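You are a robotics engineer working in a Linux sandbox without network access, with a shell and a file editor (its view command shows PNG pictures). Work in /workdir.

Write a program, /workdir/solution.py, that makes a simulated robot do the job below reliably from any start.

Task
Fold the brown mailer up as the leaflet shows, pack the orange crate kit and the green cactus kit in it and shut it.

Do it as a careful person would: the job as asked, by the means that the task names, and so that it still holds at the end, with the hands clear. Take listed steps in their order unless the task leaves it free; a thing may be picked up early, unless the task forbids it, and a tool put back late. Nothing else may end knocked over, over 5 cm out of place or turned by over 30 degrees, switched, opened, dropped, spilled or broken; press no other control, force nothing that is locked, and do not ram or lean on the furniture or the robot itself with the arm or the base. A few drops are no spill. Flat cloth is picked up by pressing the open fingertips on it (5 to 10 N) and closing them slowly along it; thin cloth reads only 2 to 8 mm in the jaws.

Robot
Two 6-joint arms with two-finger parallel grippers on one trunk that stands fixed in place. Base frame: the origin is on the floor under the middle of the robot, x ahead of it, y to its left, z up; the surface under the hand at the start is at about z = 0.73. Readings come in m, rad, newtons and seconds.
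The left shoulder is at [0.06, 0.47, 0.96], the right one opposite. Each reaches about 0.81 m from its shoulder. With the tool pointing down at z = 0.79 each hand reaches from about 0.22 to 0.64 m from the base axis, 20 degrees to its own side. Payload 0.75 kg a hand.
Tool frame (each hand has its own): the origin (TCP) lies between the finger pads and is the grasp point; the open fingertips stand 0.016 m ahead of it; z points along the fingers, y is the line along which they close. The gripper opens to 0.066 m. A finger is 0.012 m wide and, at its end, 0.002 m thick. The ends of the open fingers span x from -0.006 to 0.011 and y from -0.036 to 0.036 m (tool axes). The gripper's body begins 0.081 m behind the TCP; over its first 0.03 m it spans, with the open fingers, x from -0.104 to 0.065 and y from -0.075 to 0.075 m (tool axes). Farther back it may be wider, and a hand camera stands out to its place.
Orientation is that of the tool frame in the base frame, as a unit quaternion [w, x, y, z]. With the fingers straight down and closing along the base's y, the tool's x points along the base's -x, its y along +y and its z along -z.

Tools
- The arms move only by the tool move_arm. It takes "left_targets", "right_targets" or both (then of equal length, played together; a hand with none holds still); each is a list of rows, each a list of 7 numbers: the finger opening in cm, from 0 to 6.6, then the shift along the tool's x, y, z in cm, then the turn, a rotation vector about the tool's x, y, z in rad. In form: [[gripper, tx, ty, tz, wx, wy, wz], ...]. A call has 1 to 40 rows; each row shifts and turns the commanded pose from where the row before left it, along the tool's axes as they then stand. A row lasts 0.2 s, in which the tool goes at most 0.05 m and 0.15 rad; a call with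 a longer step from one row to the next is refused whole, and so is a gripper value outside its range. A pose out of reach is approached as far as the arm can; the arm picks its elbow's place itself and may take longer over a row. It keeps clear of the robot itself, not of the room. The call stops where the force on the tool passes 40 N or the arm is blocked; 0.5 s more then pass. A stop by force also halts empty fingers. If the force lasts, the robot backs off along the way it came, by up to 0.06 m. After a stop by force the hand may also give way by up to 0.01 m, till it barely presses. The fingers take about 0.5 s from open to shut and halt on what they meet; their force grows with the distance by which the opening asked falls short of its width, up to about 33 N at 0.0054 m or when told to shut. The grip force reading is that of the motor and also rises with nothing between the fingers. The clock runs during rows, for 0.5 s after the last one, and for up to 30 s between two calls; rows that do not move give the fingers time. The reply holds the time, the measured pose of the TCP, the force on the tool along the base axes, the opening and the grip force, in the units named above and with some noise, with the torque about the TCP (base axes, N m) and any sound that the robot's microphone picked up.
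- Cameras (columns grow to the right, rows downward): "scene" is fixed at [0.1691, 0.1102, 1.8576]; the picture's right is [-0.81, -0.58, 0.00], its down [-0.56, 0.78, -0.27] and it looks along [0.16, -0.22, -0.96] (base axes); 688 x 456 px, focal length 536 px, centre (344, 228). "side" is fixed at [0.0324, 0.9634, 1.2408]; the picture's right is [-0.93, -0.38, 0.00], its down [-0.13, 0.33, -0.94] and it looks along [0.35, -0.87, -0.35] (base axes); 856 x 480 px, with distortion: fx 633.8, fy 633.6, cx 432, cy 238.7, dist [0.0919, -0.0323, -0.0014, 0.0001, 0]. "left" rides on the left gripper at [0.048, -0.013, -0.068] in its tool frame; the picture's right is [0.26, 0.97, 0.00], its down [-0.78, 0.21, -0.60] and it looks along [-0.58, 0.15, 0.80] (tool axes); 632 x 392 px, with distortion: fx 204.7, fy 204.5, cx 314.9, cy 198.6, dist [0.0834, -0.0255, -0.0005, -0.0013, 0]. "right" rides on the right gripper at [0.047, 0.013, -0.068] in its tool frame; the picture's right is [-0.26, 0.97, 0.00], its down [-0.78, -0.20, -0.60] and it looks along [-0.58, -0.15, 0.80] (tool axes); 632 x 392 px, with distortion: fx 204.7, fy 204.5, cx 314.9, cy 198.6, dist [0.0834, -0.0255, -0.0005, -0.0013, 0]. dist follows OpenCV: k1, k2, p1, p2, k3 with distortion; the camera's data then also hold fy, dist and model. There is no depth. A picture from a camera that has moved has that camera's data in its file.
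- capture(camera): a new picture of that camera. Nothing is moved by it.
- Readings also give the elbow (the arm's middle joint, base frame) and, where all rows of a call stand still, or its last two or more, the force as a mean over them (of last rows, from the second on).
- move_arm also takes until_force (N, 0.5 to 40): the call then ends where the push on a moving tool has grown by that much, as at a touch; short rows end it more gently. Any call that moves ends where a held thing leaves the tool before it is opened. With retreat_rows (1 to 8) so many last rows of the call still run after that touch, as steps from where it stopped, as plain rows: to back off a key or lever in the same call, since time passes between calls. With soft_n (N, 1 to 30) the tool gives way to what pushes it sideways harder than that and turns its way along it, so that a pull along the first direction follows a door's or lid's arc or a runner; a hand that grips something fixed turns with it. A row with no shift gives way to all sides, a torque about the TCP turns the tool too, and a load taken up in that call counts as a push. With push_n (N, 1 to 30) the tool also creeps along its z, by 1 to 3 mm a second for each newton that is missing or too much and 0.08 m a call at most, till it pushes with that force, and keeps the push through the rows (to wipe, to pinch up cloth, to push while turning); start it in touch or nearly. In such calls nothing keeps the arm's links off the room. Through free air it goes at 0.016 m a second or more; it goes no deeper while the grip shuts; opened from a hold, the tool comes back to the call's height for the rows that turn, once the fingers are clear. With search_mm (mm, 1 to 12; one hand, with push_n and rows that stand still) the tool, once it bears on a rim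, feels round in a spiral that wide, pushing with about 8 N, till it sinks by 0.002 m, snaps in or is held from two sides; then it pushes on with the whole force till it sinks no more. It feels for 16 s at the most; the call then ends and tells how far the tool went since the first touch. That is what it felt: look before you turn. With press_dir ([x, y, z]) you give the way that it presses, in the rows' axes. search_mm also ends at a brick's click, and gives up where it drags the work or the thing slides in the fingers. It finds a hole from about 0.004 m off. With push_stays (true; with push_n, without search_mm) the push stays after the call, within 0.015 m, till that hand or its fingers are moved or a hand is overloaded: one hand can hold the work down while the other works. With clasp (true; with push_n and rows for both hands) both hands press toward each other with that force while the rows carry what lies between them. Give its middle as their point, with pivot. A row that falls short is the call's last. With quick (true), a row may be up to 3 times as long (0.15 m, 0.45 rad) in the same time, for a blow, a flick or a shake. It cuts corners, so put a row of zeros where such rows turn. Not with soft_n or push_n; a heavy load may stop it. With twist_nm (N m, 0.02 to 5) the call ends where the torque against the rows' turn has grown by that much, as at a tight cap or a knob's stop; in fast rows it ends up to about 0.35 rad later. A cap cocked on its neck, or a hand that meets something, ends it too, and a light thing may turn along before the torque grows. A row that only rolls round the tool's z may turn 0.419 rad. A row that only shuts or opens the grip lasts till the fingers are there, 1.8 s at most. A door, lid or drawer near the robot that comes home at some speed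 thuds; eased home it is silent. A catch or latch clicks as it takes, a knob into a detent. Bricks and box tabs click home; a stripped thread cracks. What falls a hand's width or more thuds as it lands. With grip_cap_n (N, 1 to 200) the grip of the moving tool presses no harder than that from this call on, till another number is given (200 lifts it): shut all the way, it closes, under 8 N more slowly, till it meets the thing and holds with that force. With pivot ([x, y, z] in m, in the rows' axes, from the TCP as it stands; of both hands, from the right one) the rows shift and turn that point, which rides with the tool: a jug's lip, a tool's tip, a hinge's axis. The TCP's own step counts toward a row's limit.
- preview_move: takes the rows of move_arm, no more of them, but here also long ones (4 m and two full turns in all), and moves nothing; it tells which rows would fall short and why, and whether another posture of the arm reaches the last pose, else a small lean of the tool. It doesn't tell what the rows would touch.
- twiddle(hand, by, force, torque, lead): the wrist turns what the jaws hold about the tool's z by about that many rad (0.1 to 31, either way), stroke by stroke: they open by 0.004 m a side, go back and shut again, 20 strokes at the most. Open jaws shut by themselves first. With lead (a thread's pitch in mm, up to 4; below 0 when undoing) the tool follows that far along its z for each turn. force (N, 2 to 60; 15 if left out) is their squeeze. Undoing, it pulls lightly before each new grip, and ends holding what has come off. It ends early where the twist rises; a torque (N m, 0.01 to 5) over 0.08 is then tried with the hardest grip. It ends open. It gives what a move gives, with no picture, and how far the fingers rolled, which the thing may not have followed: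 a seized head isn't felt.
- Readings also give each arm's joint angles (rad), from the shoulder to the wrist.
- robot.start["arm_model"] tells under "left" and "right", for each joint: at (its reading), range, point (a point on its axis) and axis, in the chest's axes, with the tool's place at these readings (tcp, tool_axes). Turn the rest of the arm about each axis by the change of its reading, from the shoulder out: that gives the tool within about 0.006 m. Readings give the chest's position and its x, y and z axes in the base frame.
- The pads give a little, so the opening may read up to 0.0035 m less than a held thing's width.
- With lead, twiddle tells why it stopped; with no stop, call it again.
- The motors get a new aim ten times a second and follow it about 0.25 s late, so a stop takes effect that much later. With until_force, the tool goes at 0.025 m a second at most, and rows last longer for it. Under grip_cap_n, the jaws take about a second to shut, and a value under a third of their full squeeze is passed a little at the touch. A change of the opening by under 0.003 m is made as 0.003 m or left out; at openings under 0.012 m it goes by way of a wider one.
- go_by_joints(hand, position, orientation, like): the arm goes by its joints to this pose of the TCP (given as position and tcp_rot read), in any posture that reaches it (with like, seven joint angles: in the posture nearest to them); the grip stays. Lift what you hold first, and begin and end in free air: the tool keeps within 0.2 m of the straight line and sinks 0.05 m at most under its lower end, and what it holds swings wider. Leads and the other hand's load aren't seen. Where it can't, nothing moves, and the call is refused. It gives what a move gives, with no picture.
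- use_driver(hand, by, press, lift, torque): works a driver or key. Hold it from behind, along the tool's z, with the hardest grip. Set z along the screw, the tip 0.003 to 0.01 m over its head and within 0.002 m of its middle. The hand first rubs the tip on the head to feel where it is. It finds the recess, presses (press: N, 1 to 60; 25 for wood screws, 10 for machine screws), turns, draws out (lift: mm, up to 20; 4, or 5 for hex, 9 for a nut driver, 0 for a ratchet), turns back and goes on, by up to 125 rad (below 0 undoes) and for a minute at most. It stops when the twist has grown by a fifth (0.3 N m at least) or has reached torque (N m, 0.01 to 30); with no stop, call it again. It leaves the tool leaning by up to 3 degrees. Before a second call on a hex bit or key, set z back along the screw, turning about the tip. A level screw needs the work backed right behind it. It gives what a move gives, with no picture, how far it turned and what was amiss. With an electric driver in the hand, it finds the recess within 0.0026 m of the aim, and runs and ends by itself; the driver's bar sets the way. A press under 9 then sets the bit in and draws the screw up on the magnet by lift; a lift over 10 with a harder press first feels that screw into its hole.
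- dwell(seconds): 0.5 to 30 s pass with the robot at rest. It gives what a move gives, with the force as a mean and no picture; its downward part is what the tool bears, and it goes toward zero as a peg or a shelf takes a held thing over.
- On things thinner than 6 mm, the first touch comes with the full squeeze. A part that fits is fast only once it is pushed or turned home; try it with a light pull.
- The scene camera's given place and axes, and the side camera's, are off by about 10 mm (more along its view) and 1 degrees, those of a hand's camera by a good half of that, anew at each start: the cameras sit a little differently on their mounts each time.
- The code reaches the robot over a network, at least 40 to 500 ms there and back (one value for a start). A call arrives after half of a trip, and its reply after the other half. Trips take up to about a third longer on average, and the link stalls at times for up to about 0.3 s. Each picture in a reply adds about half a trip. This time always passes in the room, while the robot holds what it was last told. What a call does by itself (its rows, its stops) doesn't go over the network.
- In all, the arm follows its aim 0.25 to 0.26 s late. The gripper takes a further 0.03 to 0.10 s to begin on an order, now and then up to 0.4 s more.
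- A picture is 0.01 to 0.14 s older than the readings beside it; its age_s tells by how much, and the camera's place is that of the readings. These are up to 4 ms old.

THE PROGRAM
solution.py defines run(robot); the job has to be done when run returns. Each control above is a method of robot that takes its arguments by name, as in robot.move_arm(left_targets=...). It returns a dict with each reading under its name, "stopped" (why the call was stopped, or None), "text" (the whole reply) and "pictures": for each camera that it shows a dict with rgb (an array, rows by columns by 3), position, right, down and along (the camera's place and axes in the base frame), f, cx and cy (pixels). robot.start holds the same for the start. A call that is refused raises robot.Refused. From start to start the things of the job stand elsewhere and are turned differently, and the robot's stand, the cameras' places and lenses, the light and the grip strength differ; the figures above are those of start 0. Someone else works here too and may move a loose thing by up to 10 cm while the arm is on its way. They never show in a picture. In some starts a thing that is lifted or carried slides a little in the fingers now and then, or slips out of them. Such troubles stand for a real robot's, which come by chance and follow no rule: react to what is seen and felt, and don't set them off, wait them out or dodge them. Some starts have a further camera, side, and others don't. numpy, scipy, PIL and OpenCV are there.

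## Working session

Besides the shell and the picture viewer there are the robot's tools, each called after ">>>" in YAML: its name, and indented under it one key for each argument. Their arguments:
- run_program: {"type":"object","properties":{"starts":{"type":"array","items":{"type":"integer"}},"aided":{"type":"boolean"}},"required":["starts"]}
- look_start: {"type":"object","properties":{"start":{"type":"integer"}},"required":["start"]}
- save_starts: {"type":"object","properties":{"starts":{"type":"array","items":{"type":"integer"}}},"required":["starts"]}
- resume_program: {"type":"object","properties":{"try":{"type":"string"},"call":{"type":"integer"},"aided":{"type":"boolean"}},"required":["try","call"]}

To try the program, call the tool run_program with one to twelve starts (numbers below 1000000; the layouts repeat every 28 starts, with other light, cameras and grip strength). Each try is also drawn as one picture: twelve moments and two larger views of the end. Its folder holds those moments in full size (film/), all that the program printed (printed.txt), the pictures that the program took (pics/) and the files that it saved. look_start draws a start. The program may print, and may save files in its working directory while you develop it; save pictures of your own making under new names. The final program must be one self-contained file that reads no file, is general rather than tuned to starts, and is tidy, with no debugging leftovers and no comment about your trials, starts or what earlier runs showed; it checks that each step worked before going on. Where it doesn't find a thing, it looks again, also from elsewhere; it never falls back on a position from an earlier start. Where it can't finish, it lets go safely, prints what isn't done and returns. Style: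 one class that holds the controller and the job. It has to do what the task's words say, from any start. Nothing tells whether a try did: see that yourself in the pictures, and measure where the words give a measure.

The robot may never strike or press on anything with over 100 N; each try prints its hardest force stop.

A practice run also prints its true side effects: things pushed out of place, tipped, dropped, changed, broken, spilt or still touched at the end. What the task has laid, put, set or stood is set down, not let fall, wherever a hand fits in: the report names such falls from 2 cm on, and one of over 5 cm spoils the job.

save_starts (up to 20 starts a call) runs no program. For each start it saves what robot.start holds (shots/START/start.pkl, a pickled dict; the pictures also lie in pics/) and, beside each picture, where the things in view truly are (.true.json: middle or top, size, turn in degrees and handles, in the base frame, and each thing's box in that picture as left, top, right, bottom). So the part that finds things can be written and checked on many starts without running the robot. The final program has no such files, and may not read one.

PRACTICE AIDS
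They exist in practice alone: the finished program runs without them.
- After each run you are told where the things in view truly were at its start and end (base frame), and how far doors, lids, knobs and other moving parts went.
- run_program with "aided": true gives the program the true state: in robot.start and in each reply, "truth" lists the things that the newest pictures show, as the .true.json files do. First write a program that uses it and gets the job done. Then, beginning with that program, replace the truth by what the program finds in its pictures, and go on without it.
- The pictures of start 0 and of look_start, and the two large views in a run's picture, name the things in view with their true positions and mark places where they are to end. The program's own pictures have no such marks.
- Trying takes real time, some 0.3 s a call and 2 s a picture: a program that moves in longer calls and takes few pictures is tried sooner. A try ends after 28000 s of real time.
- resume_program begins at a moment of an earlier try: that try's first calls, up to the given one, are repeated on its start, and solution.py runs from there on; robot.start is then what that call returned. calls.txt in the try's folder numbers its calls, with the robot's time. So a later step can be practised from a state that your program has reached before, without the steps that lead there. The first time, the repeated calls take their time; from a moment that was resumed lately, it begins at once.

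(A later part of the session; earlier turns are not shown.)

```bash
cd /workdir; cat src/a_base.py src/l_init.py src/m_motion.py
```

```text
import re
from itertools import product

import cv2
import numpy as np
from scipy.spatial.transform import Rotation

inv = np.linalg.inv
norm = np.linalg.norm
rad = np.radians

HANDS = ("left", "right")
SIDE = {"left": -1, "right": 1}      # which end of the mailer a hand works at
OTHER = {"left": "right", "right": "left"}
TABLE = 0.73

# The arm: link lengths, and how its soft joints give and stick.
UPPER_ARM, FOREARM, HAND, UPPER_ARM_BEND = 0.3058, 0.3, 0.1998, 0.1974
FINGERTIP = np.array([0.003, 0.0, 0.0163])                      # from the TCP
GIVE = 1 / np.array([43.0, 265.0, 227.0, 78.0, 37.0, 10.4])     # rad per N m
STICK = np.array([5.5, 11.0, 9.0, 0.0, 4.0, 0.0]) / 1000        # rad
OPEN = 0.066
LOWEST_ELBOW = 1.2 + UPPER_ARM_BEND                             # from upright, near the end of joint 2
PLATE = np.array([0.18, np.inf, 0.835])                         # the robot's own plate: up to this x and z
# The gripper's rail and the cameras on it, as blocks in the fingertips' frame (mm): two corners of each.
BODY = [((-23, -75, -131), (17, 75, -97)), ((-110, -22, -166), (-62, 22, -100)), ((34, -25, -104), (60, 25, -80))]


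def rot(vector):
    return cv2.Rodrigues(np.array(vector, float))[0]


def rotvec(matrix):
    return Rotation.from_matrix(matrix).as_rotvec()


def turn(axis, degrees):
    """Rotation about x, y or z (axis 0, 1 or 2)."""
    return rot(np.eye(3)[axis] * rad(degrees))


def facing(azimuth, slope, roll):
    """A tool that points toward an azimuth and down by a slope. At roll 0 its camera is underneath."""
    return turn(2, azimuth) @ turn(1, 90 + slope) @ turn(2, roll)


def pose(position=(0, 0, 0), rotation=np.eye(3)):
    result = np.eye(4)
    result[:3, :3], result[:3, 3] = rotation, position
    return result


def nudge(six):
    return pose(six[:3], rot(six[3:]))


def apply(frame, points):
    return np.asarray(points) @ frame[:3, :3].T + frame[:3, 3]


def shifted(frame, by):
    return pose(frame[:3, 3] + by, frame[:3, :3])


def between(a, b, share):
    swing = rotvec(a[:3, :3].T @ b[:3, :3])
    return pose(a[:3, 3] + share * (b - a)[:3, 3], a[:3, :3] @ rot(share * swing))


def apart(a, b):
    """Distance and angle between two poses."""
    return norm((b - a)[:3, 3]), norm(rotvec(a[:3, :3].T @ b[:3, :3]))


def unit(vector):
    return np.asarray(vector, float) / norm(vector)


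def mm(*values):
    return np.array(values, float) / 1000


def ray(degrees):
    return np.array([np.cos(rad(degrees)), np.sin(rad(degrees))])


def raised(frame, height):
    return shifted(frame, mm(0, 0, height))


def expect(condition, trouble):
    if not condition:
        raise RuntimeError(trouble)


def wrap(angle):
    return (angle + np.pi) % (2 * np.pi) - np.pi


def block(ends, gap=0.0, count=4):
    """A grid of points that fills a block of the gripper."""
    return np.stack(np.meshgrid(*np.linspace(*ends, count).T), -1).reshape(-1, 3) / 1000 + [0, gap / 2, 0]


def plate_room(frame):
    """How far the gripper stays from the robot's plate, its nearest point, and the way out from there."""
    points = apply(frame, np.vstack([block(part, count=6) for part in BODY]))
    nearest = points[(points - PLATE).max(1).argmin()]
    return (nearest - PLATE).max(), nearest, np.eye(3)[(nearest - PLATE).argmax()]


def arm_room(frame, shoulder):
    """How much farther out the wrist could go, where it is, and the way back in."""
    wrist = apply(frame, -FINGERTIP - [0, 0, HAND])
    out = (wrist - shoulder) * [1, 1, 0]
    elbow = shoulder + UPPER_ARM * (np.sin(LOWEST_ELBOW) * unit(out) + [0, 0, np.cos(LOWEST_ELBOW)])
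    return FOREARM - norm(elbow - wrist) if norm(out) > 0.45 else FOREARM, wrist, unit(elbow - wrist)


def leaned(frame, shoulder):
    """A pose, leaned about the fingertips as little as will keep the wrist in reach and the gripper off the plate."""
    for _ in range(6):
        room, point, way = min(plate_room(frame), arm_room(frame, shoulder), key=lambda limit: limit[0])
        if room > 0.003:
            break
        axis = np.cross(point - frame[:3, 3], way)
        frame = pose(frame[:3, 3], rot(unit(axis) * min((0.0035 - room) / norm(axis), 0.05)) @ frame[:3, :3])
    return frame


def forward(q):
    """Pose of the fingertips' middle, from the shoulder, and its position Jacobian."""
    waist = rot([0, 0, q[0]])
    elbow = waist @ rot([0, q[1] + UPPER_ARM_BEND, 0]) @ [0, 0, UPPER_ARM]
    fore = waist @ rot([0, q[1] + q[2], 0])
    wrist = elbow + fore[:, 2] * FOREARM
    rolled = fore @ rot([0, 0, q[3]])
    tool = rolled @ rot([0, q[4], 0]) @ rot([0, 0, q[5]])
    tip = wrist + tool @ (FINGERTIP + [0, 0, HAND])
    axes = [waist[:, 2], waist[:, 1], waist[:, 1], fore[:, 2], rolled[:, 1], tool[:, 2]]
    levers = tip - np.array([np.zeros(3), np.zeros(3), elbow, wrist, wrist, wrist])
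    return pose(tip, tool), np.cross(axes, levers).T


def inverse(tip, near=None):
    """Joint angles that give this fingertip pose: the wrist bent forward, or as near to `near` as can be."""
    tool = tip[:3, :3]
    wrist = tip[:3, 3] - tool @ (FINGERTIP + [0, 0, HAND])
    cosine = (wrist @ wrist - UPPER_ARM ** 2 - FOREARM ** 2) / (2 * UPPER_ARM * FOREARM)
    bend = np.arccos(np.clip(cosine, -1, 1))
    lean = np.arctan2(norm(wrist[:2]), wrist[2]) - np.arctan2(
        FOREARM * np.sin(bend), UPPER_ARM + FOREARM * np.cos(bend))
    waist = np.arctan2(wrist[1], wrist[0])
    m = (rot([0, 0, waist]) @ rot([0, lean + bend, 0])).T @ tool
    angles = np.array([np.arctan2(m[1, 2], m[0, 2]), np.arccos(np.clip(m[2, 2], -1, 1)),
                       np.arctan2(m[2, 1], -m[2, 0])])
    flipped = wrap(angles * [1, -1, 1] + [np.pi, 0, np.pi])
    best = angles if near is None else min(angles, flipped, key=lambda a: np.abs(a - near[3:]).sum())
    return np.r_[waist, lean - UPPER_ARM_BEND, bend + UPPER_ARM_BEND, best]
class Init:
    def __init__(self, robot):
        self.robot = robot
        self.heard = ""
        self.state = np.zeros(len(SPREAD))
        self.spread = np.diag(SPREAD ** 2)
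        self.unsure = UNSURE
        self.fold = dict.fromkeys(PANELS, 0.0)      # each panel's angle on its crease
        self.last_seen = dict(self.fold)
        self.flat = {own(hand, name) for hand in HANDS for name in SIDE_FLAP}       # the side flaps not yet lifted
        self.touched = set()                        # the creases that the present step works on
        self.latched = set()                        # the sides whose tabs have clicked home
        self.on_rim = set()                         # the hand that steadies the box by a side wall
        self.kits = {}                              # where the kits were last seen
        self.held = None                            # the hand that holds a kit, the kit, and the grasp
        self.tried = set()                          # the kits that were taken to the box
        self.setup_arms()
class Motion:
    def setup_arms(self):
        self.readings = self.robot.start
        model = self.readings["arm_model"]
        self.shoulder = {h: pose(np.add(self.readings["chest position"], model[h]["point"][1])) for h in HANDS}
        self.joints = {}
        self.trail = {h: np.array([STICK, -STICK]) for h in HANDS}    # behind the aim, either way
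        self.way = {h: np.zeros(6) for h in HANDS}
        self.note(self.readings)
        self.aim = {h: self.read_tcp(h) for h in HANDS}
        self.goal = {h: (self.tip(h), OPEN, np.zeros(3)) for h in HANDS}
        self.planned = dict(self.joints)

    def note(self, reply):
        self.readings = reply
        for h in HANDS:
            read = np.delete(reply[h + "_joint angles"], 2) * [SIDE[h], 1, 1, SIDE[h], 1, SIDE[h]]
            self.joints[h] = inverse(inv(self.shoulder[h]) @ self.read_tcp(h) @ pose(FINGERTIP), read)

    def read_tcp(self, hand):
        w, x, y, z = self.readings[hand + "_tcp_rot"]
        return pose(self.readings[hand + "_position"], Rotation.from_quat([x, y, z, w]).as_matrix())

    def tip(self, hand, joints=None, state=None):
        """Where the fingertips' middle truly is."""
        offset, stand, _ = (self.state if state is None else state)[PART[hand]].reshape(3, 6)
        return self.shoulder[hand] @ nudge(stand) @ forward((self.joints[hand] if joints is None else joints) + offset)[0]

    def sampled(self, hand, keys, speed, spin):
        """The way through the key frames (pose, opening, force), cut into rows."""
        rows, last = [], self.goal[hand]
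        for key in keys:
            key = key if isinstance(key, tuple) else (key,)
            frame = key[0]
            gap = key[1] if len(key) > 1 and key[1] is not None else last[1]
            force = np.array(key[2], float) if len(key) > 2 else np.zeros(3)
            distance, angle = apart(last[0], frame)
            count = int(np.ceil(max(distance / speed / 0.2, angle / spin / 0.2, norm(force - last[2]) / 8, 0.5)))
            for share in np.arange(1, count + 1) / count:
                rows.append((between(last[0], frame, share), last[1] + share * (gap - last[1]),
                             last[2] + share * (force - last[2])))
            last = (frame, gap, force)
        return rows

    def aims(self, hand, rows):
        """What to command so that the soft, sticking joints follow these rows."""
        shoulder, q, way = self.shoulder[hand], self.planned[hand], self.way[hand]
        offset, stand, _ = self.state[PART[hand]].reshape(3, 6)
        for frame, gap, force in rows:
            wanted = inverse(inv(shoulder @ nudge(stand)) @ frame, q + offset) - offset
            load = GIVE * (forward(wanted)[1].T @ force)
            way = np.clip(way + wrap(wanted - q) / 0.002, -1, 1)
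            q = wanted
            up, down = self.trail[hand]
            trail = (up + down) / 2 + way * (up - down) / 2
            aim = leaned(shoulder @ forward(q + load + trail)[0], shoulder[:3, 3])
            yield aim @ pose(-FINGERTIP), gap, q, way

    def move(self, speed=0.2, spin=0.65, rest=0, free=False, grip=None, **paths):
        """Plays the hands' paths together; a path that is not played in full is an error."""
        rows = {h: self.sampled(h, p if isinstance(p, list) else [p], speed, spin) for h, p in paths.items()}
        count = max(map(len, rows.values())) + rest
        plans = {h: list(self.aims(h, r + r[-1:] * (count - len(r)))) for h, r in rows.items()}
        still = {h: (self.aim[h], self.goal[h][1]) for h in HANDS}
        for h in plans:
            self.goal[h], self.planned[h], self.way[h] = rows[h][-1], *plans[h][-1][2:]
        whole = self.play([still | {h: plans[h][i][:2] for h in plans} for i in range(count)], list(plans), grip)
        if not whole:
            for h in HANDS if self.readings["stopped"] else plans:
                self.aim[h], self.planned[h] = self.read_tcp(h), self.joints[h]
                self.goal[h] = (self.tip(h), self.goal[h][1], np.zeros(3))
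            raise RuntimeError(self.readings["stopped"] or "a pose is out of reach")
        for h in plans if free else ():
            _, _, q, way = plans[h][-1]
            error = np.clip(wrap(q - self.joints[h]), -0.01, 0.01) * (STICK > 0)
            self.trail[h] += 0.35 * error * np.array([way > 0.9, way < -0.9])

    def play(self, stations, hands, grip):
        """Commands these poses and openings in turn.

        Card that slides out from between the jaws is no reason to give up, nor is a single force stop:
        much of the force that is read is the joints' own friction. Nor is a row that falls a little short.
        """
        options, excuses = {} if grip is None else {"grip_cap_n": grip}, "left the tool|force on the tool"
        while stations:
            table, leads_to = {h: [] for h in hands}, []
            for i, station in enumerate(stations):
                sizes = [apart(self.aim[h], station[h][0]) for h in hands]
                parts = int(np.ceil(max(max(d / 0.049, a / 0.148, 0.5) for d, a in sizes)))
                if len(leads_to) + parts > 40:
                    break
                leads_to += [i] * parts
                for h in hands:
                    start, (end, gap) = self.aim[h], station[h]
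                    for share in np.arange(1, parts + 1) / parts:
                        here = between(start, end, share)
                        step = inv(self.aim[h]) @ here
                        table[h].append([min(max(gap * 100, 0), 6.6), *step[:3, 3] * 100, *rotvec(step[:3, :3])])
                        self.aim[h] = here
            reply = self.robot.move_arm(**{h + "_targets": t for h, t in table.items()}, **options)
            self.note(reply)
            self.heard += reply["text"]
            stop = re.search(rf"row (\d+).*({excuses})", reply["stopped"] or "")
            if stop:
                self.aim = {h: self.read_tcp(h) for h in HANDS}
                for h in hands if "force" in stop[2] else ():
                    self.resync(h)
                stations, hands, options = stations[leads_to[min(int(stop[1]), len(leads_to)) - 1]:], HANDS, {}
                excuses = "left the tool" if "force" in stop[2] else excuses
                continue
            short = [h for h in hands if f"{h} hand out of reach" in reply["text"]]
            misses = [float(miss) for miss in re.findall(r"short by (\d+\.\d+) m", reply["text"])]
            if reply["stopped"] or not all([self.resync(h) for h in short]) or sum(misses) > 0.02:
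                return False
            stations = stations[leads_to[-1] + 1:]
        return True

    def grip(self, hand, gap, cap=200):
        """Works the jaws alone and waits for them. Returns their opening."""
        self.goal[hand] = (self.goal[hand][0], gap, self.goal[hand][2])
        self.play([{h: (self.aim[h], self.goal[h][1]) for h in HANDS}] * 2, [hand], cap)
        return self.readings[hand + "_finger_gap"]

    def resync(self, hand):
        """Has the robot take up a hand's pose anew, so that what it commands is again what is reckoned with here."""
        try:
            self.note(self.robot.go_by_joints(hand=hand, position=list(self.readings[hand + "_position"]),
                                              orientation=list(self.readings[hand + "_tcp_rot"]),
                                              like=list(self.readings[hand + "_joint angles"])))
        except self.robot.Refused:
            return False
        self.aim[hand] = self.read_tcp(hand)
        return True

    def lag(self, hand):
        return apart(self.tip(hand), self.goal[hand][0])[0]

    def at_ease(self, hand, frame, bend=0.35):
        """Whether the arm takes this pose well within its limits, with the gripper off the robot's plate."""
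        q = inverse(inv(self.shoulder[hand]) @ frame)
        return (q[1] < 1.11 and 0.58 < q[2] < 2.85 and bend < q[4] < 2.0 and max(abs(q[3]), abs(q[5])) < 2.8
                and plate_room(frame)[0] > 0.01)

    def reaching(self, hand, point, roll, steepest):
        """The steepest pose, pointing away from the shoulder, that takes the fingertips to a point; or None."""
        x, y, _ = point - self.shoulder[hand][:3, 3]
        frames = (pose(point, facing(np.degrees(np.arctan2(y, x)), slope, roll * SIDE[hand]))
                  for slope in range(steepest, 44, -2))
        return next((frame for frame in frames if self.at_ease(hand, frame, 0.2)), None)
```

```bash
cd /workdir; cat src/n_seeing.py src/n_tracking.py src/o_hands.py
```

```text
class Seeing:
    def capture(self, camera):
        """A picture, with what is needed to place its camera."""
        picture = dict(self.robot.capture(camera=camera)["pictures"][camera], camera=camera)
        picture["given"] = given_pose(picture)
        if camera in HANDS:
            picture["joints"] = self.joints[camera]
            picture["given"] = inv(self.read_tcp(camera) @ pose(FINGERTIP)) @ picture["given"]
        return picture

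    def camera_pose(self, picture, state=None):
        state = self.state if state is None else state
        camera = picture["camera"]
        if camera in HANDS:
            return self.tip(camera, picture["joints"], state) @ nudge(state[PART[camera]][12:]) @ picture["given"]
        return picture["given"] @ nudge(state[PART[camera]])

    def mailer(self, state=None):
        x, y, yaw = (self.state if state is None else state)[PART["mailer"]]
        return pose([x, y, TABLE], rot([0, 0, yaw]))

    def derivative(self, function, *parts):
        base = function(self.state)
        jacobian = np.zeros((len(base), len(self.state)))
        for part in parts:
            for i in range(PART[part].start, PART[part].stop):
                jacobian[:, i] = (function(self.state + 1e-5 * np.eye(len(self.state))[i]) - base) / 1e-5
        return jacobian

    def correct(self, jacobian, miss, noise):
        """A Kalman step."""
        gain = self.spread @ jacobian.T @ inv(jacobian @ self.spread @ jacobian.T + noise)
        self.state = self.state + gain @ miss
        self.spread = self.spread - gain @ jacobian @ self.spread
        self.spread = (self.spread + self.spread.T) / 2

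    def doubt(self, shift, degrees):
        """The mailer may have moved by about so much."""
        part = PART["mailer"]
        self.spread[part, part] += np.diag([shift, shift, rad(degrees)]) ** 2
        self.unsure = np.maximum(self.unsure, [shift, rad(degrees)])

    def find_blank(self, picture, anywhere):
        """Searches a picture for the flat blank, all over the table or near where it should be: its x, y and yaw."""
        x, y, yaw = self.state[PART["mailer"]]
        if anywhere:
            yaws, centre, reach = rad(np.arange(-180, 180, 3)), (0.4, -0.05), 0.4
        else:
            yaws, centre, reach = yaw + rad(np.arange(-9, 10, 1.5)), (x, y), 0.07
        return search_blank(picture, self.camera_pose(picture), yaws, centre, reach)[1:]

    def measure_flat(self, picture, guess=None):
        """Learns from a picture of the flat blank. Returns how well it matched."""
        def blank(state):
            return inv(self.camera_pose(picture, state)) @ self.mailer(state)

        def deviation(state):
            change = inv(expected) @ blank(state)
            return np.r_[change[:3, 3], rotvec(change[:3, :3])]

        expected = blank(self.state)
        jacobian = self.derivative(deviation, picture["camera"], "mailer")
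        floor = np.diag(mm(0.4, 0.4, 0.4, 1.5, 1.5, 1.5) ** 2)
        spread = jacobian @ self.spread @ jacobian.T + floor
        start = np.zeros(6)
        if guess is not None:
            start = deviation(np.r_[self.state[:-3], guess])
        rough = np.sqrt(spread[0, 0] + spread[1, 1]) > 0.003
        scales = (6, 6, 4, 4, 3, 3, 2, 2, 1.4, 1, 1) if rough else (3, 2, 2, 1.4, 1, 1)
        move, information, likeness = fit_blank(picture, expected @ nudge(start), spread, scales)
        if likeness > ALIKE:
            noise = inv(information + 1e-3 * inv(spread))
            change = nudge(start) @ nudge(move)
            miss = np.r_[change[:3, 3], rotvec(change[:3, :3])] + noise @ inv(spread) @ move
            self.correct(jacobian, miss, noise + floor)
        return likeness

    def measure_fingers(self, pictures):
        """Learns the camera's mount from where the open fingertips show in its pictures."""
        picture, hand = pictures[0], pictures[0]["camera"]

        def tips(state):
            return inv(nudge(state[PART[hand]][12:]) @ picture["given"])

        def expected(state):
            return pixels(picture, apply(tips(state), TIP_CORNERS)).ravel()

        bright = np.max([p["rgb"][..., 0] for p in pictures], 0).astype(np.float32)
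        miss = find_tip_corners(picture, bright, tips(self.state)).ravel() - expected(self.state)
        jacobian, noise = self.derivative(expected, hand), 0.8 ** 2 * np.eye(8)
        if miss @ inv(jacobian @ self.spread @ jacobian.T + noise) @ miss < 60:
            self.correct(jacobian, miss, noise)
        return miss
# The gripper as blocks in the fingertips' frame (mm): two corners of each. A finger's y counts from its pad.
FINGER = [((-6, -1, 1), (6, 3, 0)), ((-29, -1, -72), (29, 32, -100))]
BLOCKS = [((-26, -77, -95), (24, 77, -135)), ((-116, -24, -98), (-20, 24, -168)), ((-50, -45, -130), (45, 45, -245))]
CAMERA_BLOCK = ((25, -30, -66), (66, 30, -104))


class Tracking:
    def robot_parts(self, hand):
        """Clouds of points whose hulls cover an arm: its fingers first."""
        tip, q = self.tip(hand), self.joints[hand]
        finger = np.vstack([block(part, self.readings[hand + "_finger_gap"]) for part in FINGER])
        parts = [apply(tip, part) for part in (finger, finger * [1, -1, 1], *map(block, BLOCKS + [CAMERA_BLOCK]))]
        elbow = apply(self.shoulder[hand], rot([0, 0, q[0]]) @ rot([0, q[1] + UPPER_ARM_BEND, 0]) @ [0, 0, UPPER_ARM])
        ball = 0.04 * np.array([(np.cos(a) * ray(b)).tolist() + [np.sin(a)] for a in (-1, 0, 1) for b in range(0, 360, 45)])
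        return parts + [np.vstack([ball + end for end in (elbow, apply(tip, [0, 0, -HAND - FINGERTIP[2]]))])]

    def view(self, camera):
        """A picture, and the part of it that the robot leaves free."""
        view = self.capture(camera)
        back = inv(self.camera_pose(view))
        free = np.zeros(view["rgb"].shape[:2], np.uint8)
        free[4:-4, 4:-4] = 1
        for hand in HANDS:
            for part in self.robot_parts(hand)[:2 if hand == camera else None]:
                points = apply(back, part)
                at = np.clip(pixels(view, points[points[:, 2] > 0.005]), -5000, 5000).astype(np.int32)
                if len(at) > 2:
                    cv2.fillConvexPoly(free, cv2.convexHull(at), 0)
        return dict(view, back=back, free=cv2.erode(free, np.ones((7, 7) if camera in HANDS else (3, 3))))

    def look(self, *names):
        """Sees where the mailer stands and how its creases are; the named ones may be far from what is expected."""
        self.touched.update(names)
        views = [with_edges(self.view(camera)) for camera in ("scene", *HANDS)]
        expect(self.track(views, names), "the mailer is not to be seen")
        return views

    def track(self, views, names):
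        """Fits the mailer to the views: near where it should be or, failing that, farther and farther off.

        It is also tried whether the named creases have stayed as they were last seen.
        """
        def fit(start, fold, slack):
            expected = np.r_[place, rad([fold[name] for name in NAMES[1:]])]
            shape = fit_shape(views, start, expected, slack)
            if norm((shape - start)[:3] * [1, 1, 0.15]) > 0.005:
                shape = fit_shape(views, shape, expected, slack)
            return likeness_of(views, shape), shape

        fixed = {own(hand, part) for hand in self.latched for part in (*LATCHED, "front", "back")} | self.flat
        slack = np.array([0.7 if name in fixed | {"floor"} else 15 if name in names else 3 for name in NAMES])
        sure = np.maximum.reduce([slack, slack[PARENTS], slack[PARENTS[PARENTS]]]) < 4
        place = self.state[PART["mailer"]]
        hoped = np.r_[place, rad([self.fold[name] for name in NAMES[1:]])]
        best = (0.07, None)
        for shift, swing in (3 * np.array(self.unsure), (0.12, rad(45)), (0.14, np.pi)):
            start = search_place(views[:1] if shift > 0.06 else views, hoped, 0.2 + 0.8 * sure, shift, swing)
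            fits = [best, fit(start, self.fold, slack)]
            if names:
                likeness, shape = fit(start, self.last_seen, np.minimum(slack, 3))
                bent = any(abs(self.fold[name] - self.last_seen[name]) > 8 for name in NAMES)
                self.note_down(f"hoped {fits[1][0]:.3f} unchanged {likeness:.3f} {bent}")
                fits.append((likeness + (-0.015 if bent else 0.008), shape))
            best = max(fits, key=lambda one: one[0])
            if best[0] > 0.13:
                break
        self.likeness, shape = best
        if shape is not None:
            self.state[PART["mailer"]], self.unsure = shape[:3], UNSURE
            self.fold.update(zip(NAMES[1:], np.clip(np.degrees(shape[3:]), *LIMITS.T)))
            self.fold.update(dict.fromkeys(self.flat, 0.0))
            self.last_seen = dict(self.fold)
        return shape is not None
WORK = pose([0.338, -0.045, TABLE], turn(2, -90))      # where the blank is folded: its lid away from the robot


class Hands:
    def spot(self, hand, point, azimuth=180, slope=90, roll=90, frame=None):
        """A fingertip pose in the mailer's frame (mm, degrees), given for the right hand, mirrored for the left."""
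        mirror = np.diag([SIDE[hand], 1, 1])
        tool = mirror @ facing(azimuth, slope, roll) @ np.diag([1, SIDE[hand], 1])
        return (self.mailer() if frame is None else frame) @ pose(mirror @ mm(*point), tool)

    def toward(self, hand, vector):
        """A direction in the mailer's frame, given for the right hand, in base axes."""
        return self.mailer()[:3, :3] @ np.multiply(vector, [SIDE[hand], 1, 1])

    def beside(self, hand, frame, *by):
        return shifted(frame, self.toward(hand, mm(*by)))

    def angle(self, hand, name):
        return self.fold[own(hand, name)]

    def on(self, hand, name, point, change):
        """Where a point of a panel (mm, in the flat blank) goes if some creases change; all as for the right hand."""
        mirror = np.array([SIDE[hand], 1, 1])
        fold = self.fold | {own(hand, key): angle for key, angle in change.items()}
        return folded(own(hand, name), point * mirror, fold) * mirror

    def nip(self, hand, name, point, heading, change=(), up=1, back=0, lift=0):
        """A pose with the pads on a panel's faces and the fingers pointing along a heading in its plane."""
        mirror = np.diag([SIDE[hand], 1, 1])
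        along, across = np.r_[ray(heading), 0], np.array([0, 0, up])
        tool = mirror @ np.c_[np.cross(across, along), across, along] @ np.diag([1, SIDE[hand], 1])
        fold = self.fold | {own(hand, key): angle for key, angle in dict(change).items()}
        place = mirror @ (mm(*point, 1.5 + lift) - along * back / 1000)
        return self.mailer() @ panel_frames(fold)[own(hand, name)] @ pose(place, tool)

    def route(self, hand, frames):
        """These poses, with more between them so that the wrist's joints turn evenly and it never passes straight."""
        back = inv(self.shoulder[hand])
        last = self.goal[hand][0]
        q = inverse(back @ last, self.planned[hand])
        for frame in frames:
            end = inverse(back @ frame)
            count = int(np.abs(end - q)[3:].max() / 0.4) + 1
            for share in np.arange(1, count) / count:
                here, joints = back @ between(last, frame, share), q + share * (end - q)
                for _ in range(6):
                    here[:3, :3] = between(here, forward(joints)[0], 0.6)[:3, :3]
                    joints[:3] = inverse(here)[:3]
                yield self.shoulder[hand] @ pose(here[:3, 3], forward(joints)[0][:3, :3])
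            yield frame
            last, q = frame, end

    def fly(self, gap=None, rest=0, **goals):
        """A move through free air."""
        paths = {h: [(frame, gap) for frame in self.route(h, g if isinstance(g, list) else [g])]
                 for h, g in goals.items()}
        self.move(speed=0.24, spin=0.72, rest=rest, free=True, **paths)

    def stand_by(self, *hands):
        """Takes hands to where they are clear of the mailer and see it."""
        distance, angle = apart(self.mailer(), WORK)
        frame = self.mailer() if distance < 0.09 and angle < 0.35 else WORK
        self.fly(gap=0.04, **{h: self.spot(h, (190, -10, 160), 180, 72, 60, frame) for h in hands})
        for hand in hands:
            if self.lag(hand) > 0.007:
                self.probe("resync")
                self.resync(hand)
                self.move(**{hand: self.goal[hand]})
                self.probe("resynced")

    def hold(self, hand, point, *tool, gap=0, force=16):
        """Presses the fingertips on the card that lies flat, after a last look from above."""
        self.fly(gap=gap, **{hand: raised(self.spot(hand, (*point, 3), *tool), 30)})
        self.look()
        frame = self.spot(hand, (*point, 3), *tool)
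        self.move(speed=0.06, **{hand: [frame, (frame, gap, [0, 0, -force])]})

    def lift(self, *hands, by=60):
        """Takes the force off, then rises."""
        self.move(speed=0.15, **{h: [self.goal[h][0], raised(self.goal[h][0], by)] for h in hands})

    def press(self, hand, force):
        """Presses down anew where the fingertips have got to, so that no sideways strain stays in the arm."""
        frame = self.goal[hand][0]
        frame = shifted(frame, (self.tip(hand) - frame)[:3, 3] * [1, 1, 0])
        self.move(speed=0.06, **{hand: [frame, raised(frame, 3), frame, (frame, None, force)]})

    def slide(self, hand, by):
        """Slides what the hand presses on, with a lighter touch and making up for what friction holds back.

        Returns how far the fingertips went.
        """
        frame, gap, force = self.goal[hand]
        start, end, pull = self.tip(hand), shifted(frame, by), 12 * (0.3 * unit(by) - [0, 0, 1])
        self.move(speed=0.1, **{hand: [(frame, gap, pull), (end, gap, pull)]})
        for _ in range(2):
            short, jacobian = (by - (self.tip(hand) - start)[:3, 3]) * [1, 1, 0], forward(self.joints[hand])[1]
            if norm(short) > 0.003:
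                more = np.linalg.solve(jacobian * GIVE @ jacobian.T, short) * [1, 1, 0]
                pull = pull + more * min(1, 3 / norm(more))
                self.move(rest=1, **{hand: (end, gap, pull)})
        went = (self.tip(hand) - start)[:2, 3]
        self.press(hand, force)
        return went

    def drag(self, hand, place, within=0.012):
        """Slides the mailer, under the hand that holds it, to a place that it is too far from."""
        way = place - self.state[PART["mailer"]][:2]
        if norm(way) > within:
            self.state[PART["mailer"]][:2] += self.slide(hand, np.r_[way, 0])
            self.doubt(0.004 + 0.05 * norm(way), 2 + 20 * norm(way))
            self.look()

    def square(self, hand):
        """Turns the mailer square about the other hand's fingertips, by the side flap that still lies flat."""
        holder = OTHER[hand]
        if apart(self.mailer(), WORK)[1] < rad(3.5) or own(hand, "inner") not in self.flat:
            return
        self.hold(hand, (175, 0), 180, 80, 90, force=12)
        frame, gap, force = self.goal[holder]
        self.move(**{holder: (frame, gap, force / 2)})
        swing, pivot = rot([0, 0, rad(-90) - self.state[PART["mailer"]][2]]), self.tip(holder)[:3, 3]
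        lever = self.tip(hand)[:3, 3] - pivot
        self.slide(hand, swing @ lever - lever)
        self.press(holder, force)
        self.lift(hand, by=90)
        self.state[PART["mailer"]] = *(pivot + swing @ (self.mailer()[:3, 3] - pivot))[:2], rad(-90)
        self.doubt(0.005, 4)
        self.look()

    def pinch(self, hand):
        """Shuts the jaws. Returns whether there is one layer of card between them."""
        return 0.0008 < self.grip(hand, 0) < 0.004

    def swinger(self, hand, name, place, roll, slope=79):
        """Makes key frames that put the outer pad's tip under a panel, at a radius and angle about its crease."""
        _, point, axis, _ = PANELS[own("right", name)]
        out = np.array([-axis[1], axis[0], 0])
        crease = np.r_[point + place * np.abs(axis), 0]
        azimuth = np.degrees(np.arctan2(-out[1], -out[0]))

        def key(radius, angle, height=0.0, push=0.0, gap=OPEN, down=0.0):
            root, tip = self.on(hand, name, crease + np.outer([0, radius], out), {name: angle})
            frame = self.spot(hand, tip + [0, 0, height], azimuth, slope, roll)
            across = frame[:3, 1] * np.sign(frame[2, 1])
            return shifted(frame, across * gap / 2), gap, self.toward(hand, push * unit(root - tip) - [0, 0, down])
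        return key

    def braced(self, hand, *keys, share=0.65):
        """Paths for both hands: while one pushes along these key frames, the one that holds the mailer pushes back."""
        frame, gap, force = self.goal[OTHER[hand]]
        return {hand: list(keys), OTHER[hand]: [(frame, gap, np.r_[-share * key[2][:2], force[2]]) for key in keys]}

    def pry(self, hand, key, reach, degrees, squeeze):
        """Lifts a flat panel by its edge: the pad stands on the table, presses on the edge and swings up with it."""
        self.fly(gap=OPEN, **{hand: key(reach + 7, 0, 25)[0]})
        self.look()
        self.move(speed=0.04, **{hand: [key(reach + 7, 0), key(reach + 7, 0, down=9)]})
        self.move(**self.braced(hand, *[key(reach, 0, push=share * squeeze, down=down)
                                        for share, down in ((0.25, 6), (0.5, 4), (0.75, 3), (1, 2), (1, 1))]))
        self.probe("squeezed")
        swing = [key(reach, angle, 0, 8) for angle in np.linspace(10, degrees, int(degrees / 6))]
        self.move(**self.braced(hand, key(reach, 2, 0, squeeze), key(reach, 5, 0, 9), *swing))
        degrees += min(np.degrees(self.lag(hand) / reach * 1000), 20)
        self.move(**self.braced(hand, key(reach, degrees, 0, 8), key(reach, degrees), key(reach + 10, degrees, 4),
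                                key(reach + 20, degrees, 8)))

    def crease(self, hand, name, point, heading, up, top, rest, upright=0):
        """Takes a flap of the lid by its faces, bends it to `top` and follows it as it springs back to `rest`.

        Meanwhile the back wall may be drawn upright by some degrees.
        """
        def at(angle, back=0, drawn=0):
            return self.nip(hand, name, point, heading, {name: angle, "back": self.fold["back"] + drawn}, up, back)

        self.fly(gap=0.04, **{hand: at(self.angle(hand, name), 60)})
        self.look(own(hand, name))
        start = self.angle(hand, name)
        self.move(speed=0.12, **{hand: [at(start, 50), at(start)]})
        expect(self.pinch(hand), f"the jaws missed the {name}")
        there, back = np.linspace([start, 0, 0], [top, 0, upright], 9), np.linspace([top, 0, upright], [rest, 0, 0], 5)
        self.move(speed=0.08, **{hand: [at(*key) for key in (*there, *back)]})
        self.fold[own(hand, name)] = rest
        self.grip(hand, 0.03)
        self.move(speed=0.15, **{hand: at(rest, 60)})

    def try_move(self, **paths):
        """A move that need not get all the way. Returns whether it did."""
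        try:
            self.move(**paths)
        except RuntimeError as error:
            self.probe(f"cut short: {error}")
            return False
        return True

    def withdraw(self):
        """Lets go of everything and backs both hands out, along their fingers, to above the mailer."""
        self.on_rim.clear()
        if self.held:
            self.put_away()
        self.try_move(**{h: self.tip(h) for h in HANDS})
        gaps = {h: min(max(self.goal[h][1], self.readings[h + "_finger_gap"] + 0.008), OPEN) for h in HANDS}
        self.try_move(rest=2, **{h: (self.goal[h][0], gaps[h]) for h in HANDS})
        for hand in sorted(HANDS, key=lambda h: -self.tip(h)[2, 3]):
            frame = self.goal[hand][0]
            here = apply(inv(self.mailer()), frame[:3, 3])
            if abs(here[0]) < 0.17 or here[2] < 0.1:
                back = np.clip((0.11 - here[2]) / max(-frame[2, 2], 0.1), 0.05, 0.11)
                frame = frame @ pose([0, 0, -back])
                frame = shifted(frame, [0, 0, max(TABLE + 0.11 - frame[2, 3], 0)])
                self.try_move(speed=0.1, **{hand: frame})
            self.try_move(**{hand: shifted(frame, [0, -SIDE[hand] * 0.06, 0.02])})
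        self.stand_by(*HANDS)
```

```bash
cd /workdir; cat src/e_labels.py; cat dev/data.py | head -60
```

```text
# A kit: its length, width and height (m), and its place across the box (mm). Its frame lies under its middle, y along it.
KITS = {"orange": (0.085, 0.050, 0.017, 27), "green": (0.075, 0.045, 0.018, -29)}
# Its top face, painted in patches: from and to in shares of its width, then of its length, and the colour.
WHITE, WOOD = (230, 228, 220), (175, 148, 108)
PRINT = {"orange": [(-0.5, -0.2, -0.5, 0.5, (222, 108, 45)), (-0.45, -0.25, -0.25, 0.25, (228, 175, 140)),
                    (-0.07, 0.4, -0.44, -0.15, (220, 182, 132))],
         "green": [(-0.5, -0.2, -0.5, 0.5, (65, 150, 72)), (-0.45, -0.25, -0.28, 0.28, (150, 195, 150)),
                   (-0.12, 0.2, -0.4, -0.19, (140, 185, 135)), (0.23, 0.43, -0.37, -0.23, (215, 115, 65))]}


def hues(name, rgb):
    """How much each pixel has of a kit's colour, and of white."""
    red, green, blue = cv2.split(np.log(rgb.astype(np.float32) + 15))
    colour = red - green - 0.17 if name == "orange" else green - np.maximum(red, blue) + 0.02
    return [np.clip(colour, 0, 0.35), np.minimum(np.minimum(red, green), blue) - 5]


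def label(name, cell, yaw):
    """A kit's top face with a rim of table, turned by this yaw, and the cells that it covers."""
    length, width = KITS[name][:2]
    span = np.arange(-int(0.057 / cell), int(0.057 / cell) + 1) * cell
    across, along = np.moveaxis(np.dstack(np.meshgrid(span, span)) @ turn(2, yaw)[:2, :2] / [width, length], -1, 0)

    def cover(left, right, near, far):
        return (np.clip(np.minimum(across - left, right - across) * width / cell + 0.5, 0, 1)
                * np.clip(np.minimum(along - near, far - along) * length / cell + 0.5, 0, 1))[..., None]

    image = np.array(WOOD, float)
    for *patch, colour in [(-0.5, 0.5, -0.5, 0.5, WHITE)] + PRINT[name]:
        image = image + cover(*patch) * (colour - image)
    return hues(name, image), cover(-0.6, 0.6, -0.56, 0.56)[..., 0].astype(np.float32)


def search_kit(name, view, around, reach, yaws, cell):
    """Best match of a kit in the plane of the pose `around`, within reach of it: how alike it is, and its pose."""
    def total(image, kernel):
        return cv2.matchTemplate(image, kernel, cv2.TM_CCORR)

    half = int(0.057 / cell)
    xs, ys = (np.arange(-half - int(far / cell), half + int(far / cell) + 1) * cell for far in np.broadcast_to(reach, 2))
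    points = apply(view["back"] @ around, np.dstack(np.meshgrid(xs, ys, KITS[name][2])))
    at = pixels(view, points)
    softness = np.median(norm(np.diff(at, axis=0), axis=-1)) / 2.5
    legible = (points[..., 2] > 0.02) & (norm(points, axis=-1) < (0.45 if view["camera"] in HANDS else np.inf))
    valid = (sample(view["free"], at) * legible).astype(np.float32)
    layers = [layer * valid for layer in hues(name, sample(blur(view["rgb"], np.clip(softness, 0.3, 2)), at))]
    best = (-np.inf, 0, 0, 0)
    for yaw in yaws:
        models, mask = label(name, cell, yaw)
        count, score = total(valid, mask) + 1, 1
        for layer, model in zip(layers, models):
            model = (model - np.sum(model * mask) / mask.sum()) * mask
            mean, whole = total(layer, mask) / count, np.sum(model ** 2)
            varied = np.maximum(total(layer ** 2, mask) - count * mean ** 2, 0) + 0.1 * whole
            score = score * np.maximum(total(layer, model) - mean * total(valid, model), 0) / np.sqrt(varied * whole)
        _, peak, _, (column, row) = cv2.minMaxLoc(score)
        best = max(best, (peak, xs[column + half], ys[row + half], yaw))
    return best[0], around @ pose([*best[1:3], 0], turn(2, best[3]))


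def match_kit(name, view, around, reach):
    _, rough = search_kit(name, view, around, reach, range(0, 360, 10), 0.004)
    return search_kit(name, view, rough, 0.007, np.arange(-8, 9), 0.0008)
"""recorded looks, for work on the tracker"""
import sys; sys.path.insert(0,'/workdir/dev')
from run import *
class Off(Packer):
    def __init__(s): pass
def looks(run,start):
    d=glob.glob(f'/workdir/runs/{int(run):03d}_start{start}')[0]; log,pics=pickle.load(open(d+'/log.pkl','rb')); out={}
    for p in pics:
        p['path']=d+'/'+p['file']
        if p['names'] is not None and not(p['names'] and p['names'][0] in KITS): out.setdefault(p['look'],[]).append(p)
    return out,pics
def load(p):
    p=dict(p); p['rgb']=cv2.imread(p['path'])[:,:,::-1].copy(); p['given']=given_pose(p); c=p['camera']; p['all joints']=p['joints']
    if c in HANDS: p['given']=inv(p['tcp'][c]@pose(FINGERTIP))@p['given']; p['joints']=p['joints'][c]
    return p
def offline(ps):
    p=ps[0]; d=Off(); d.state=p['state'].copy(); d.spread=p['spread'].copy(); d.fold=dict(p['fold']); d.shoulder=p['shoulder']; d.joints=dict(p['joints']); d.latched=set()
    d.readings={h+'_finger_gap':p['gaps'][h] for h in HANDS}; return d
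def truth(ps):
    T={}
    for p in ps: T.update(p['truth'])
    m=T.get('brown mailer'); place=np.array([*m['centre'][:2],rad(m['yaw'])]) if m else None
    return place,{n:T[l]['now'] for n,l in LONG.items() if l in T}
def overlay(d,p,zoom=3,size=(700,460),centre=(0,.02,.04),both=True,cam=None,at=None):
    cam=inv(d.camera_pose(p)) if cam is None else cam; c=pixels(p,apply(cam@d.mailer(),np.array(centre))) if at is None else at
    M=np.array([[zoom,0,size[0]/2-zoom*c[0]],[0,zoom,size[1]/2-zoom*c[1]]]); im=cv2.warpAffine(p['rgb'][:,:,::-1].copy(),M,size,flags=cv2.INTER_CUBIC); raw=im.copy()
    for n,F in panel_frames(d.fold).items():
        for z,col in((.003,(0,255,0)),(0,(255,0,0)))[:1+both]:
            o=corners(n,z); o=np.vstack([np.linspace(a,b,int(norm(a-b)/.006)+2) for a,b in zip(o,np.roll(o,-1,0))])
            X=apply(cam@d.mailer()@F,o)
            for u in pixels(p,X[X[:,2]>.01])@M[:,:2].T+M[:,2]:
                if 0<=u[0]<size[0] and 0<=u[1]<size[1]: cv2.circle(im,(int(u[0]*8),int(u[1]*8)),8,col,-1,cv2.LINE_AA,3)
    return raw,im
```

```bash
cd /workdir; cat src/p_blank.py src/v_lid.py
```

```text
VIEWS = [((120, 0, 170), 180, 90, 45), ((150, 40, 60), 180, 90, 0), ((130, 90, 70), 180, 85, -55),
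         ((110, 30, 75), 205, 58, 50), ((140, 30, 60), 180, 85, 130), ((120, 30, 85), 95, 62, 40)]


# Where the hands wait so that the table shows from above.
ASIDE = [(400, -30, 200), (520, -90, 220), (190, -30, 260)]


def centred(yaw, present):
    """The flat blank, turned to a yaw, between the robot and the leaflet; farther from the mat while it is still askew."""
    outline = np.vstack([corners(name) for name in PANELS]) @ rot([0, 0, yaw]).T
    middle = [0.421, WORK[1, 3] - 0.035 * min(abs(wrap(present - rad(-90))) / rad(12), 1), TABLE]
    return pose(middle - (outline.min(0) + outline.max(0)) * [0.5, 0.5, 0], rot([0, 0, yaw]))


class Blank:
    def step_aside(self, *hands, place=ASIDE[0]):
        self.fly(gap=OPEN, rest=1, **{h: self.spot(h, place, 180, 85, 0, WORK) for h in hands})

    def find_mailer(self):
        """Searches the whole table for the flat blank."""
        for place in ASIDE:
            self.step_aside(*HANDS, place=place)
            for camera in ("scene", *HANDS):
                picture = self.capture(camera)
                self.state[PART["mailer"]] = self.find_blank(picture, True)
                self.doubt(0.03, 5)
                if self.measure_flat(picture) > ALIKE:
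                    return True
        return False

    def viewpoints(self, hand):
        """The poses for calibrating a hand, as far over toward the blank as it gets with ease."""
        way = np.clip(apply(self.mailer(), mm(0, 55, 0)) - apply(WORK, mm(0, 55, 0)), mm(-20, -220, 0), mm(40, 40, 0))
        frames = [[shifted(self.spot(hand, *view, WORK), share * way) for view in VIEWS] for share in np.linspace(1, 0, 9)]
        return next((some for some in frames if all(self.at_ease(hand, frame) for frame in some)), frames[-1])

    def calibrate(self):
        """Learns how the arms and cameras differ from their readings, from views of the flat blank."""
        pictures = [self.capture("scene")]
        for left, right in zip(*map(self.viewpoints, HANDS)):
            self.fly(gap=OPEN, rest=2, left=left, right=right)
            pictures += [self.capture(h) for h in HANDS]
        for hand in HANDS:
            self.measure_fingers([p for p in pictures if p["camera"] == hand])
        matched = []
        pictures.sort(key=lambda p: ("scene", "right", "left").index(p["camera"]))
        for again in (False, True):
            for picture in [p for p in pictures if "used" not in p]:
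                guess = self.find_blank(picture, False) if again or picture["camera"] not in matched else None
                likeness = self.measure_flat(picture, guess)
                self.note_down(f"{picture['camera'][0]}{likeness:.2f}")
                if likeness > ALIKE:
                    picture["used"] = True
                    matched.append(picture["camera"])
        self.probe("calibrated")
        return min(map(matched.count, HANDS)) >= 3

    def in_place(self):
        distance, angle = apart(self.mailer(), WORK)
        return distance < 0.015 and angle < rad(4)

    def place_blank(self):
        """Slides the flat blank to the middle with one hand, then turns it square under both."""
        for _ in range(12):
            if self.in_place():
                return True
            yaw, hub = self.state[PART["mailer"]][2], apply(self.mailer(), mm(0, 55, 3))
            if apart(self.mailer(), centred(yaw, yaw))[0] > 0.04:
                hand = min(HANDS, key=lambda h: norm(hub - self.shoulder[h][:3, 3]))
                plans = [({hand: hub}, 0, share) for share in (1, 0.7, 0.4)]
            else:
                swing = np.clip(1.3 * wrap(rad(-90) - yaw), -rad(50), rad(50))
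                plans = [({h: hub + np.r_[mm(-30, 20) - SIDE[h] * 0.072 * ray(90 - np.degrees(share * swing) / 2), 0]
                           for h in HANDS}, swing, share) for share in (1, 0.7, 0.4)]
            expect(any(self.press_blank(*plan) for plan in plans), "the blank is out of reach")
        return self.in_place()

    def press_blank(self, points, swing, share):
        """Presses on the flat blank at these points and takes it a share of the way to the middle, turning it.

        It follows only part of the hands' turn. Returns whether they reach that far.
        """
        def tracks():
            return {h: [self.reaching(h, apply(place @ inv(start), point), 90, 90 if len(points) == 1 else 80)
                        for place in [self.mailer()] + places] for h, point in points.items()}

        def in_reach():
            return all(frame is not None for track in tracks().values() for frame in track)

        start, yaw, down = self.mailer(), self.state[PART["mailer"]][2], np.array([0, 0, -10.0])
        places = [between(start, centred(yaw + part * swing, yaw), part) for part in share * np.arange(1, 5) / 4]
        if not in_reach():
            return False
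        self.fly(gap=0, **{h: [raised(tracks()[h][0], height) for height in (90, 45)] if h in points
                           else self.spot(h, (260, 20, 150), 180, 75, 60, WORK) for h in HANDS})
        self.look()
        if in_reach() and self.try_move(speed=0.06, **{h: [t[0], (t[0], 0, down)] for h, t in tracks().items()}):
            paths = {}
            for hand, track in tracks().items():
                track = [shifted(frame, [0, 0, (self.tip(hand) - track[0])[2, 3]]) for frame in track]
                pulls = [down + 5 * (b - a)[:3, 3] / (norm((b - a)[:3, 3]) + 0.0005) for a, b in zip(track, track[1:])]
                paths[hand] = [(frame, 0, pull) for frame, pull in zip(track, pulls[:1] + pulls)]
            if self.try_move(**self.in_step(paths)):
                self.state[PART["mailer"]] = *places[-1][:2, 3], yaw + 0.7 * share * swing
        self.lift(*points, by=70)
        self.doubt(0.015, 9)
        self.look()
        return True

    @staticmethod
    def in_step(paths):
        """Cuts equally long lists of key frames into rows so that the hands pass their keys together."""
        rows = {h: [path[0]] for h, path in paths.items()}
        for i in range(1, len(next(iter(paths.values())))):
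            count = int(max(apart(path[i - 1][0], path[i][0])[0] for path in paths.values()) / 0.016) + 1
            for hand, path in paths.items():
                rows[hand] += [(between(path[i - 1][0], path[i][0], (n + 1) / count), *path[i][1:]) for n in range(count)]
        return rows
class Lid:
    def hold_rim(self, hand):
        """Stands two fingertips on a finished side wall, in place of the other hand's."""
        if OTHER[hand] in self.on_rim:
            self.leave_rim(OTHER[hand])
            self.fly(**{OTHER[hand]: self.spot(OTHER[hand], (170, -40, 140), 180, 55, 120)})
        if hand in self.on_rim:
            return
        self.fly(gap=0.045, **{hand: [self.spot(hand, (170, -40, 140), 180, 55, 120),
                                      self.spot(hand, (111, -16, 102), 176, 50, 180)]})
        self.look()
        rim = self.spot(hand, (86, -16, 67), 176, 50, 180)
        self.move(speed=0.06, **{hand: [self.beside(hand, rim, 2, 0, 8), rim, (rim, None, [0, 0, -17])]})
        self.on_rim.add(hand)

    def leave_rim(self, hand):
        rim = self.goal[hand][0]
        self.on_rim.discard(hand)
        self.move(speed=0.1, **{hand: [rim, self.beside(hand, rim, 45, -5, 40)]})

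    def fold_wing(self, hand):
        """Folds a wing so far against the lid that it comes back square."""
        wing = own(hand, "wing")

        def at(x, ahead, gap):
            return self.nip(hand, "lid", (x, 186), 208, lift=ahead - gap / 2), gap / 1000

        self.hold_rim(OTHER[hand])
        if self.fold[wing] < 25:
            self.fly(gap=0.04, **{hand: self.spot(hand, (190, 20, 190), 180, 60, 20)})
            self.crease(hand, "wing", (113, 186), 245, 1, 85, 44)
        self.fly(gap=0.056, **{hand: at(150, 25, 56)[0]})
        self.look(wing)
        expect(self.fold[wing] > 20, "the wing did not stay bent")
        ahead = 42 * np.sin(rad(min(self.fold[wing], 75))) - 6
        keys = [(100, max(ahead, 29), 56), (78, 40, 56), (58, 38, 56), (54, 36, 40), (44, 29, 32), (42, 18, 21)]
        self.move(speed=0.12, **{hand: [at(145, ahead, 56), at(125, ahead, 56)]})
        self.move(speed=0.06, rest=2, **{hand: [at(*key) for key in keys + [(42, 6, 8)]]})
        self.move(speed=0.05, **{hand: [at(*key) for key in keys[:0:-1] + [(100, 42, 56), (140, 42, 56)]]})
        self.fold[wing] = 89
        self.stand_by(hand)
        self.look(wing)
        return self.fold[wing] > 68

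    def bend_tuck(self, hand):
        self.hold_rim(OTHER[hand])
        self.fly(gap=0.04, **{hand: self.spot(hand, (190, 20, 210), 180, 45, 90)})
        self.crease(hand, "tuck", (55, 258), 190, -1, 108, 58)
        self.stand_by(hand)
        self.look("tuck")
        return self.fold["tuck"] > 40

    def astride(self, hand, middle, lean, gap, force=(0, 0)):
        """A key frame with the jaws across the lid's hinge line; their middle and the force are given as (y, z)."""
        frame = self.spot(hand, (22, *middle), 90, 90 - lean, -90) @ pose(rotation=turn(1, -25))
        return frame, gap / 1000, self.toward(hand, [0, *force])

    def tuck_in(self, hand):
        """Cages the lid's front corner between the fingertips and swings it down until the tuck is behind the wall."""
        start = 180 - self.fold["back"] - self.fold["lid"]

        def lean(slope):
            return np.interp(slope, [16, 35, 50, 80, 98], [18, 24, 20, 5, -4])

        def key(slope, along, ahead, gap, inward=0.0, forward=0.0):
            front = along * ray(180 - slope) + ahead * ray(270 - slope)
            force = forward * ray(270 - slope) - inward * unit(front)
            return self.astride(hand, HINGE + front + gap / 2 * ray(lean(slope)), lean(slope), gap, force)

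        def caged(slope):
            ahead = 40 * np.cos(rad(90 - slope - lean(slope))) - 1.5
            radius = np.interp(slope, [14, 35], [103, 101])
            return key(slope, np.sqrt(radius ** 2 - ahead ** 2), ahead, 40, 2.5, np.interp(slope, [60, 80], [2.3, 1.3]))

        self.fly(gap=0.062, **{hand: [self.spot(hand, (160, 30, 240), 180, 50, 0), key(start, 162, 33, 62)[0]]})
        self.move(speed=0.06, **{hand: [key(start, 134, 35, 62), key(start, 112, 42, 62, 1.5),
                                        key(start, 94, 40, 62, 2.5), caged(start)]})
        self.fold["tuck"] = 118
        self.look("tuck")
        expect(self.fold["tuck"] > 75, "the fingertip slipped off the tuck")
        self.touched.add("lid")
        for slopes in np.array_split(np.linspace(start, 14, 10)[1:], 3):
            self.move(speed=0.06, **{hand: [caged(slope) for slope in slopes]})
            self.fold["lid"] = 90 - slopes[-1]
            expect(self.lag(hand) < 0.02, "the lid does not swing down")
        self.move(speed=0.05, **{hand: [self.on_lid(hand, 14, 10, 52, 2), self.on_lid(hand, 12, 6, 66, 2)]})

    def on_lid(self, hand, slope, lean, gap, force):
        """A key frame with the rear fingertip on the lid."""
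        rear = HINGE + 69 * ray(180 - slope) + 1.5 * ray(90 - slope)
        return self.astride(hand, rear - gap / 2 * ray(lean), lean, gap, (0, -force))

    def lid_down(self):
        """Whether the front of the box looks even from above, so that neither its dark inside nor a white kit shows.

        If not, it is seen where the lid has sprung back to.
        """
        view = self.view("scene")
        strip = np.dstack(np.meshgrid(np.linspace(-0.06, 0.06, 40), np.linspace(-0.046, -0.026, 8), 0.066))
        light = sample(view["rgb"], pixels(view, apply(view["back"] @ self.mailer(), strip))).mean(-1)
        dark, bright = np.percentile(light, (10, 90))
        self.note_down(f"covered {bright / dark:.2f}")
        if bright < 1.4 * dark:
            return True
        self.fold.update(lid=42, tuck=60)
        self.last_seen = dict(self.fold)
        self.look("tuck")
        return False

    def shut_lid(self, hand):
        holder = OTHER[hand]
        if self.fold["lid"] > 70 and self.lid_down():
            self.fly(gap=OPEN, **{hand: [self.spot(hand, (160, -20, 180), 180, 80, 0), self.on_lid(hand, 30, 3, 66, 0)[0]]})
        else:
            self.hold_rim(holder)
            self.tuck_in(hand)
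            self.leave_rim(holder)
        self.move(speed=0.05, rest=2, **{hand: [self.on_lid(hand, 0, 3, 66, 4), self.on_lid(hand, 0, 3, 66, 10)]})
        home = (self.tip(hand) - self.goal[hand][0])[2, 3] < 0.0045
        self.lift(hand, by=80)
        self.stand_by(hand, holder)
        self.fold.update(lid=90, tuck=90)
        self.look("lid", "tuck")
        return self.lid_down() and (home or self.fold["lid"] > 86)
```

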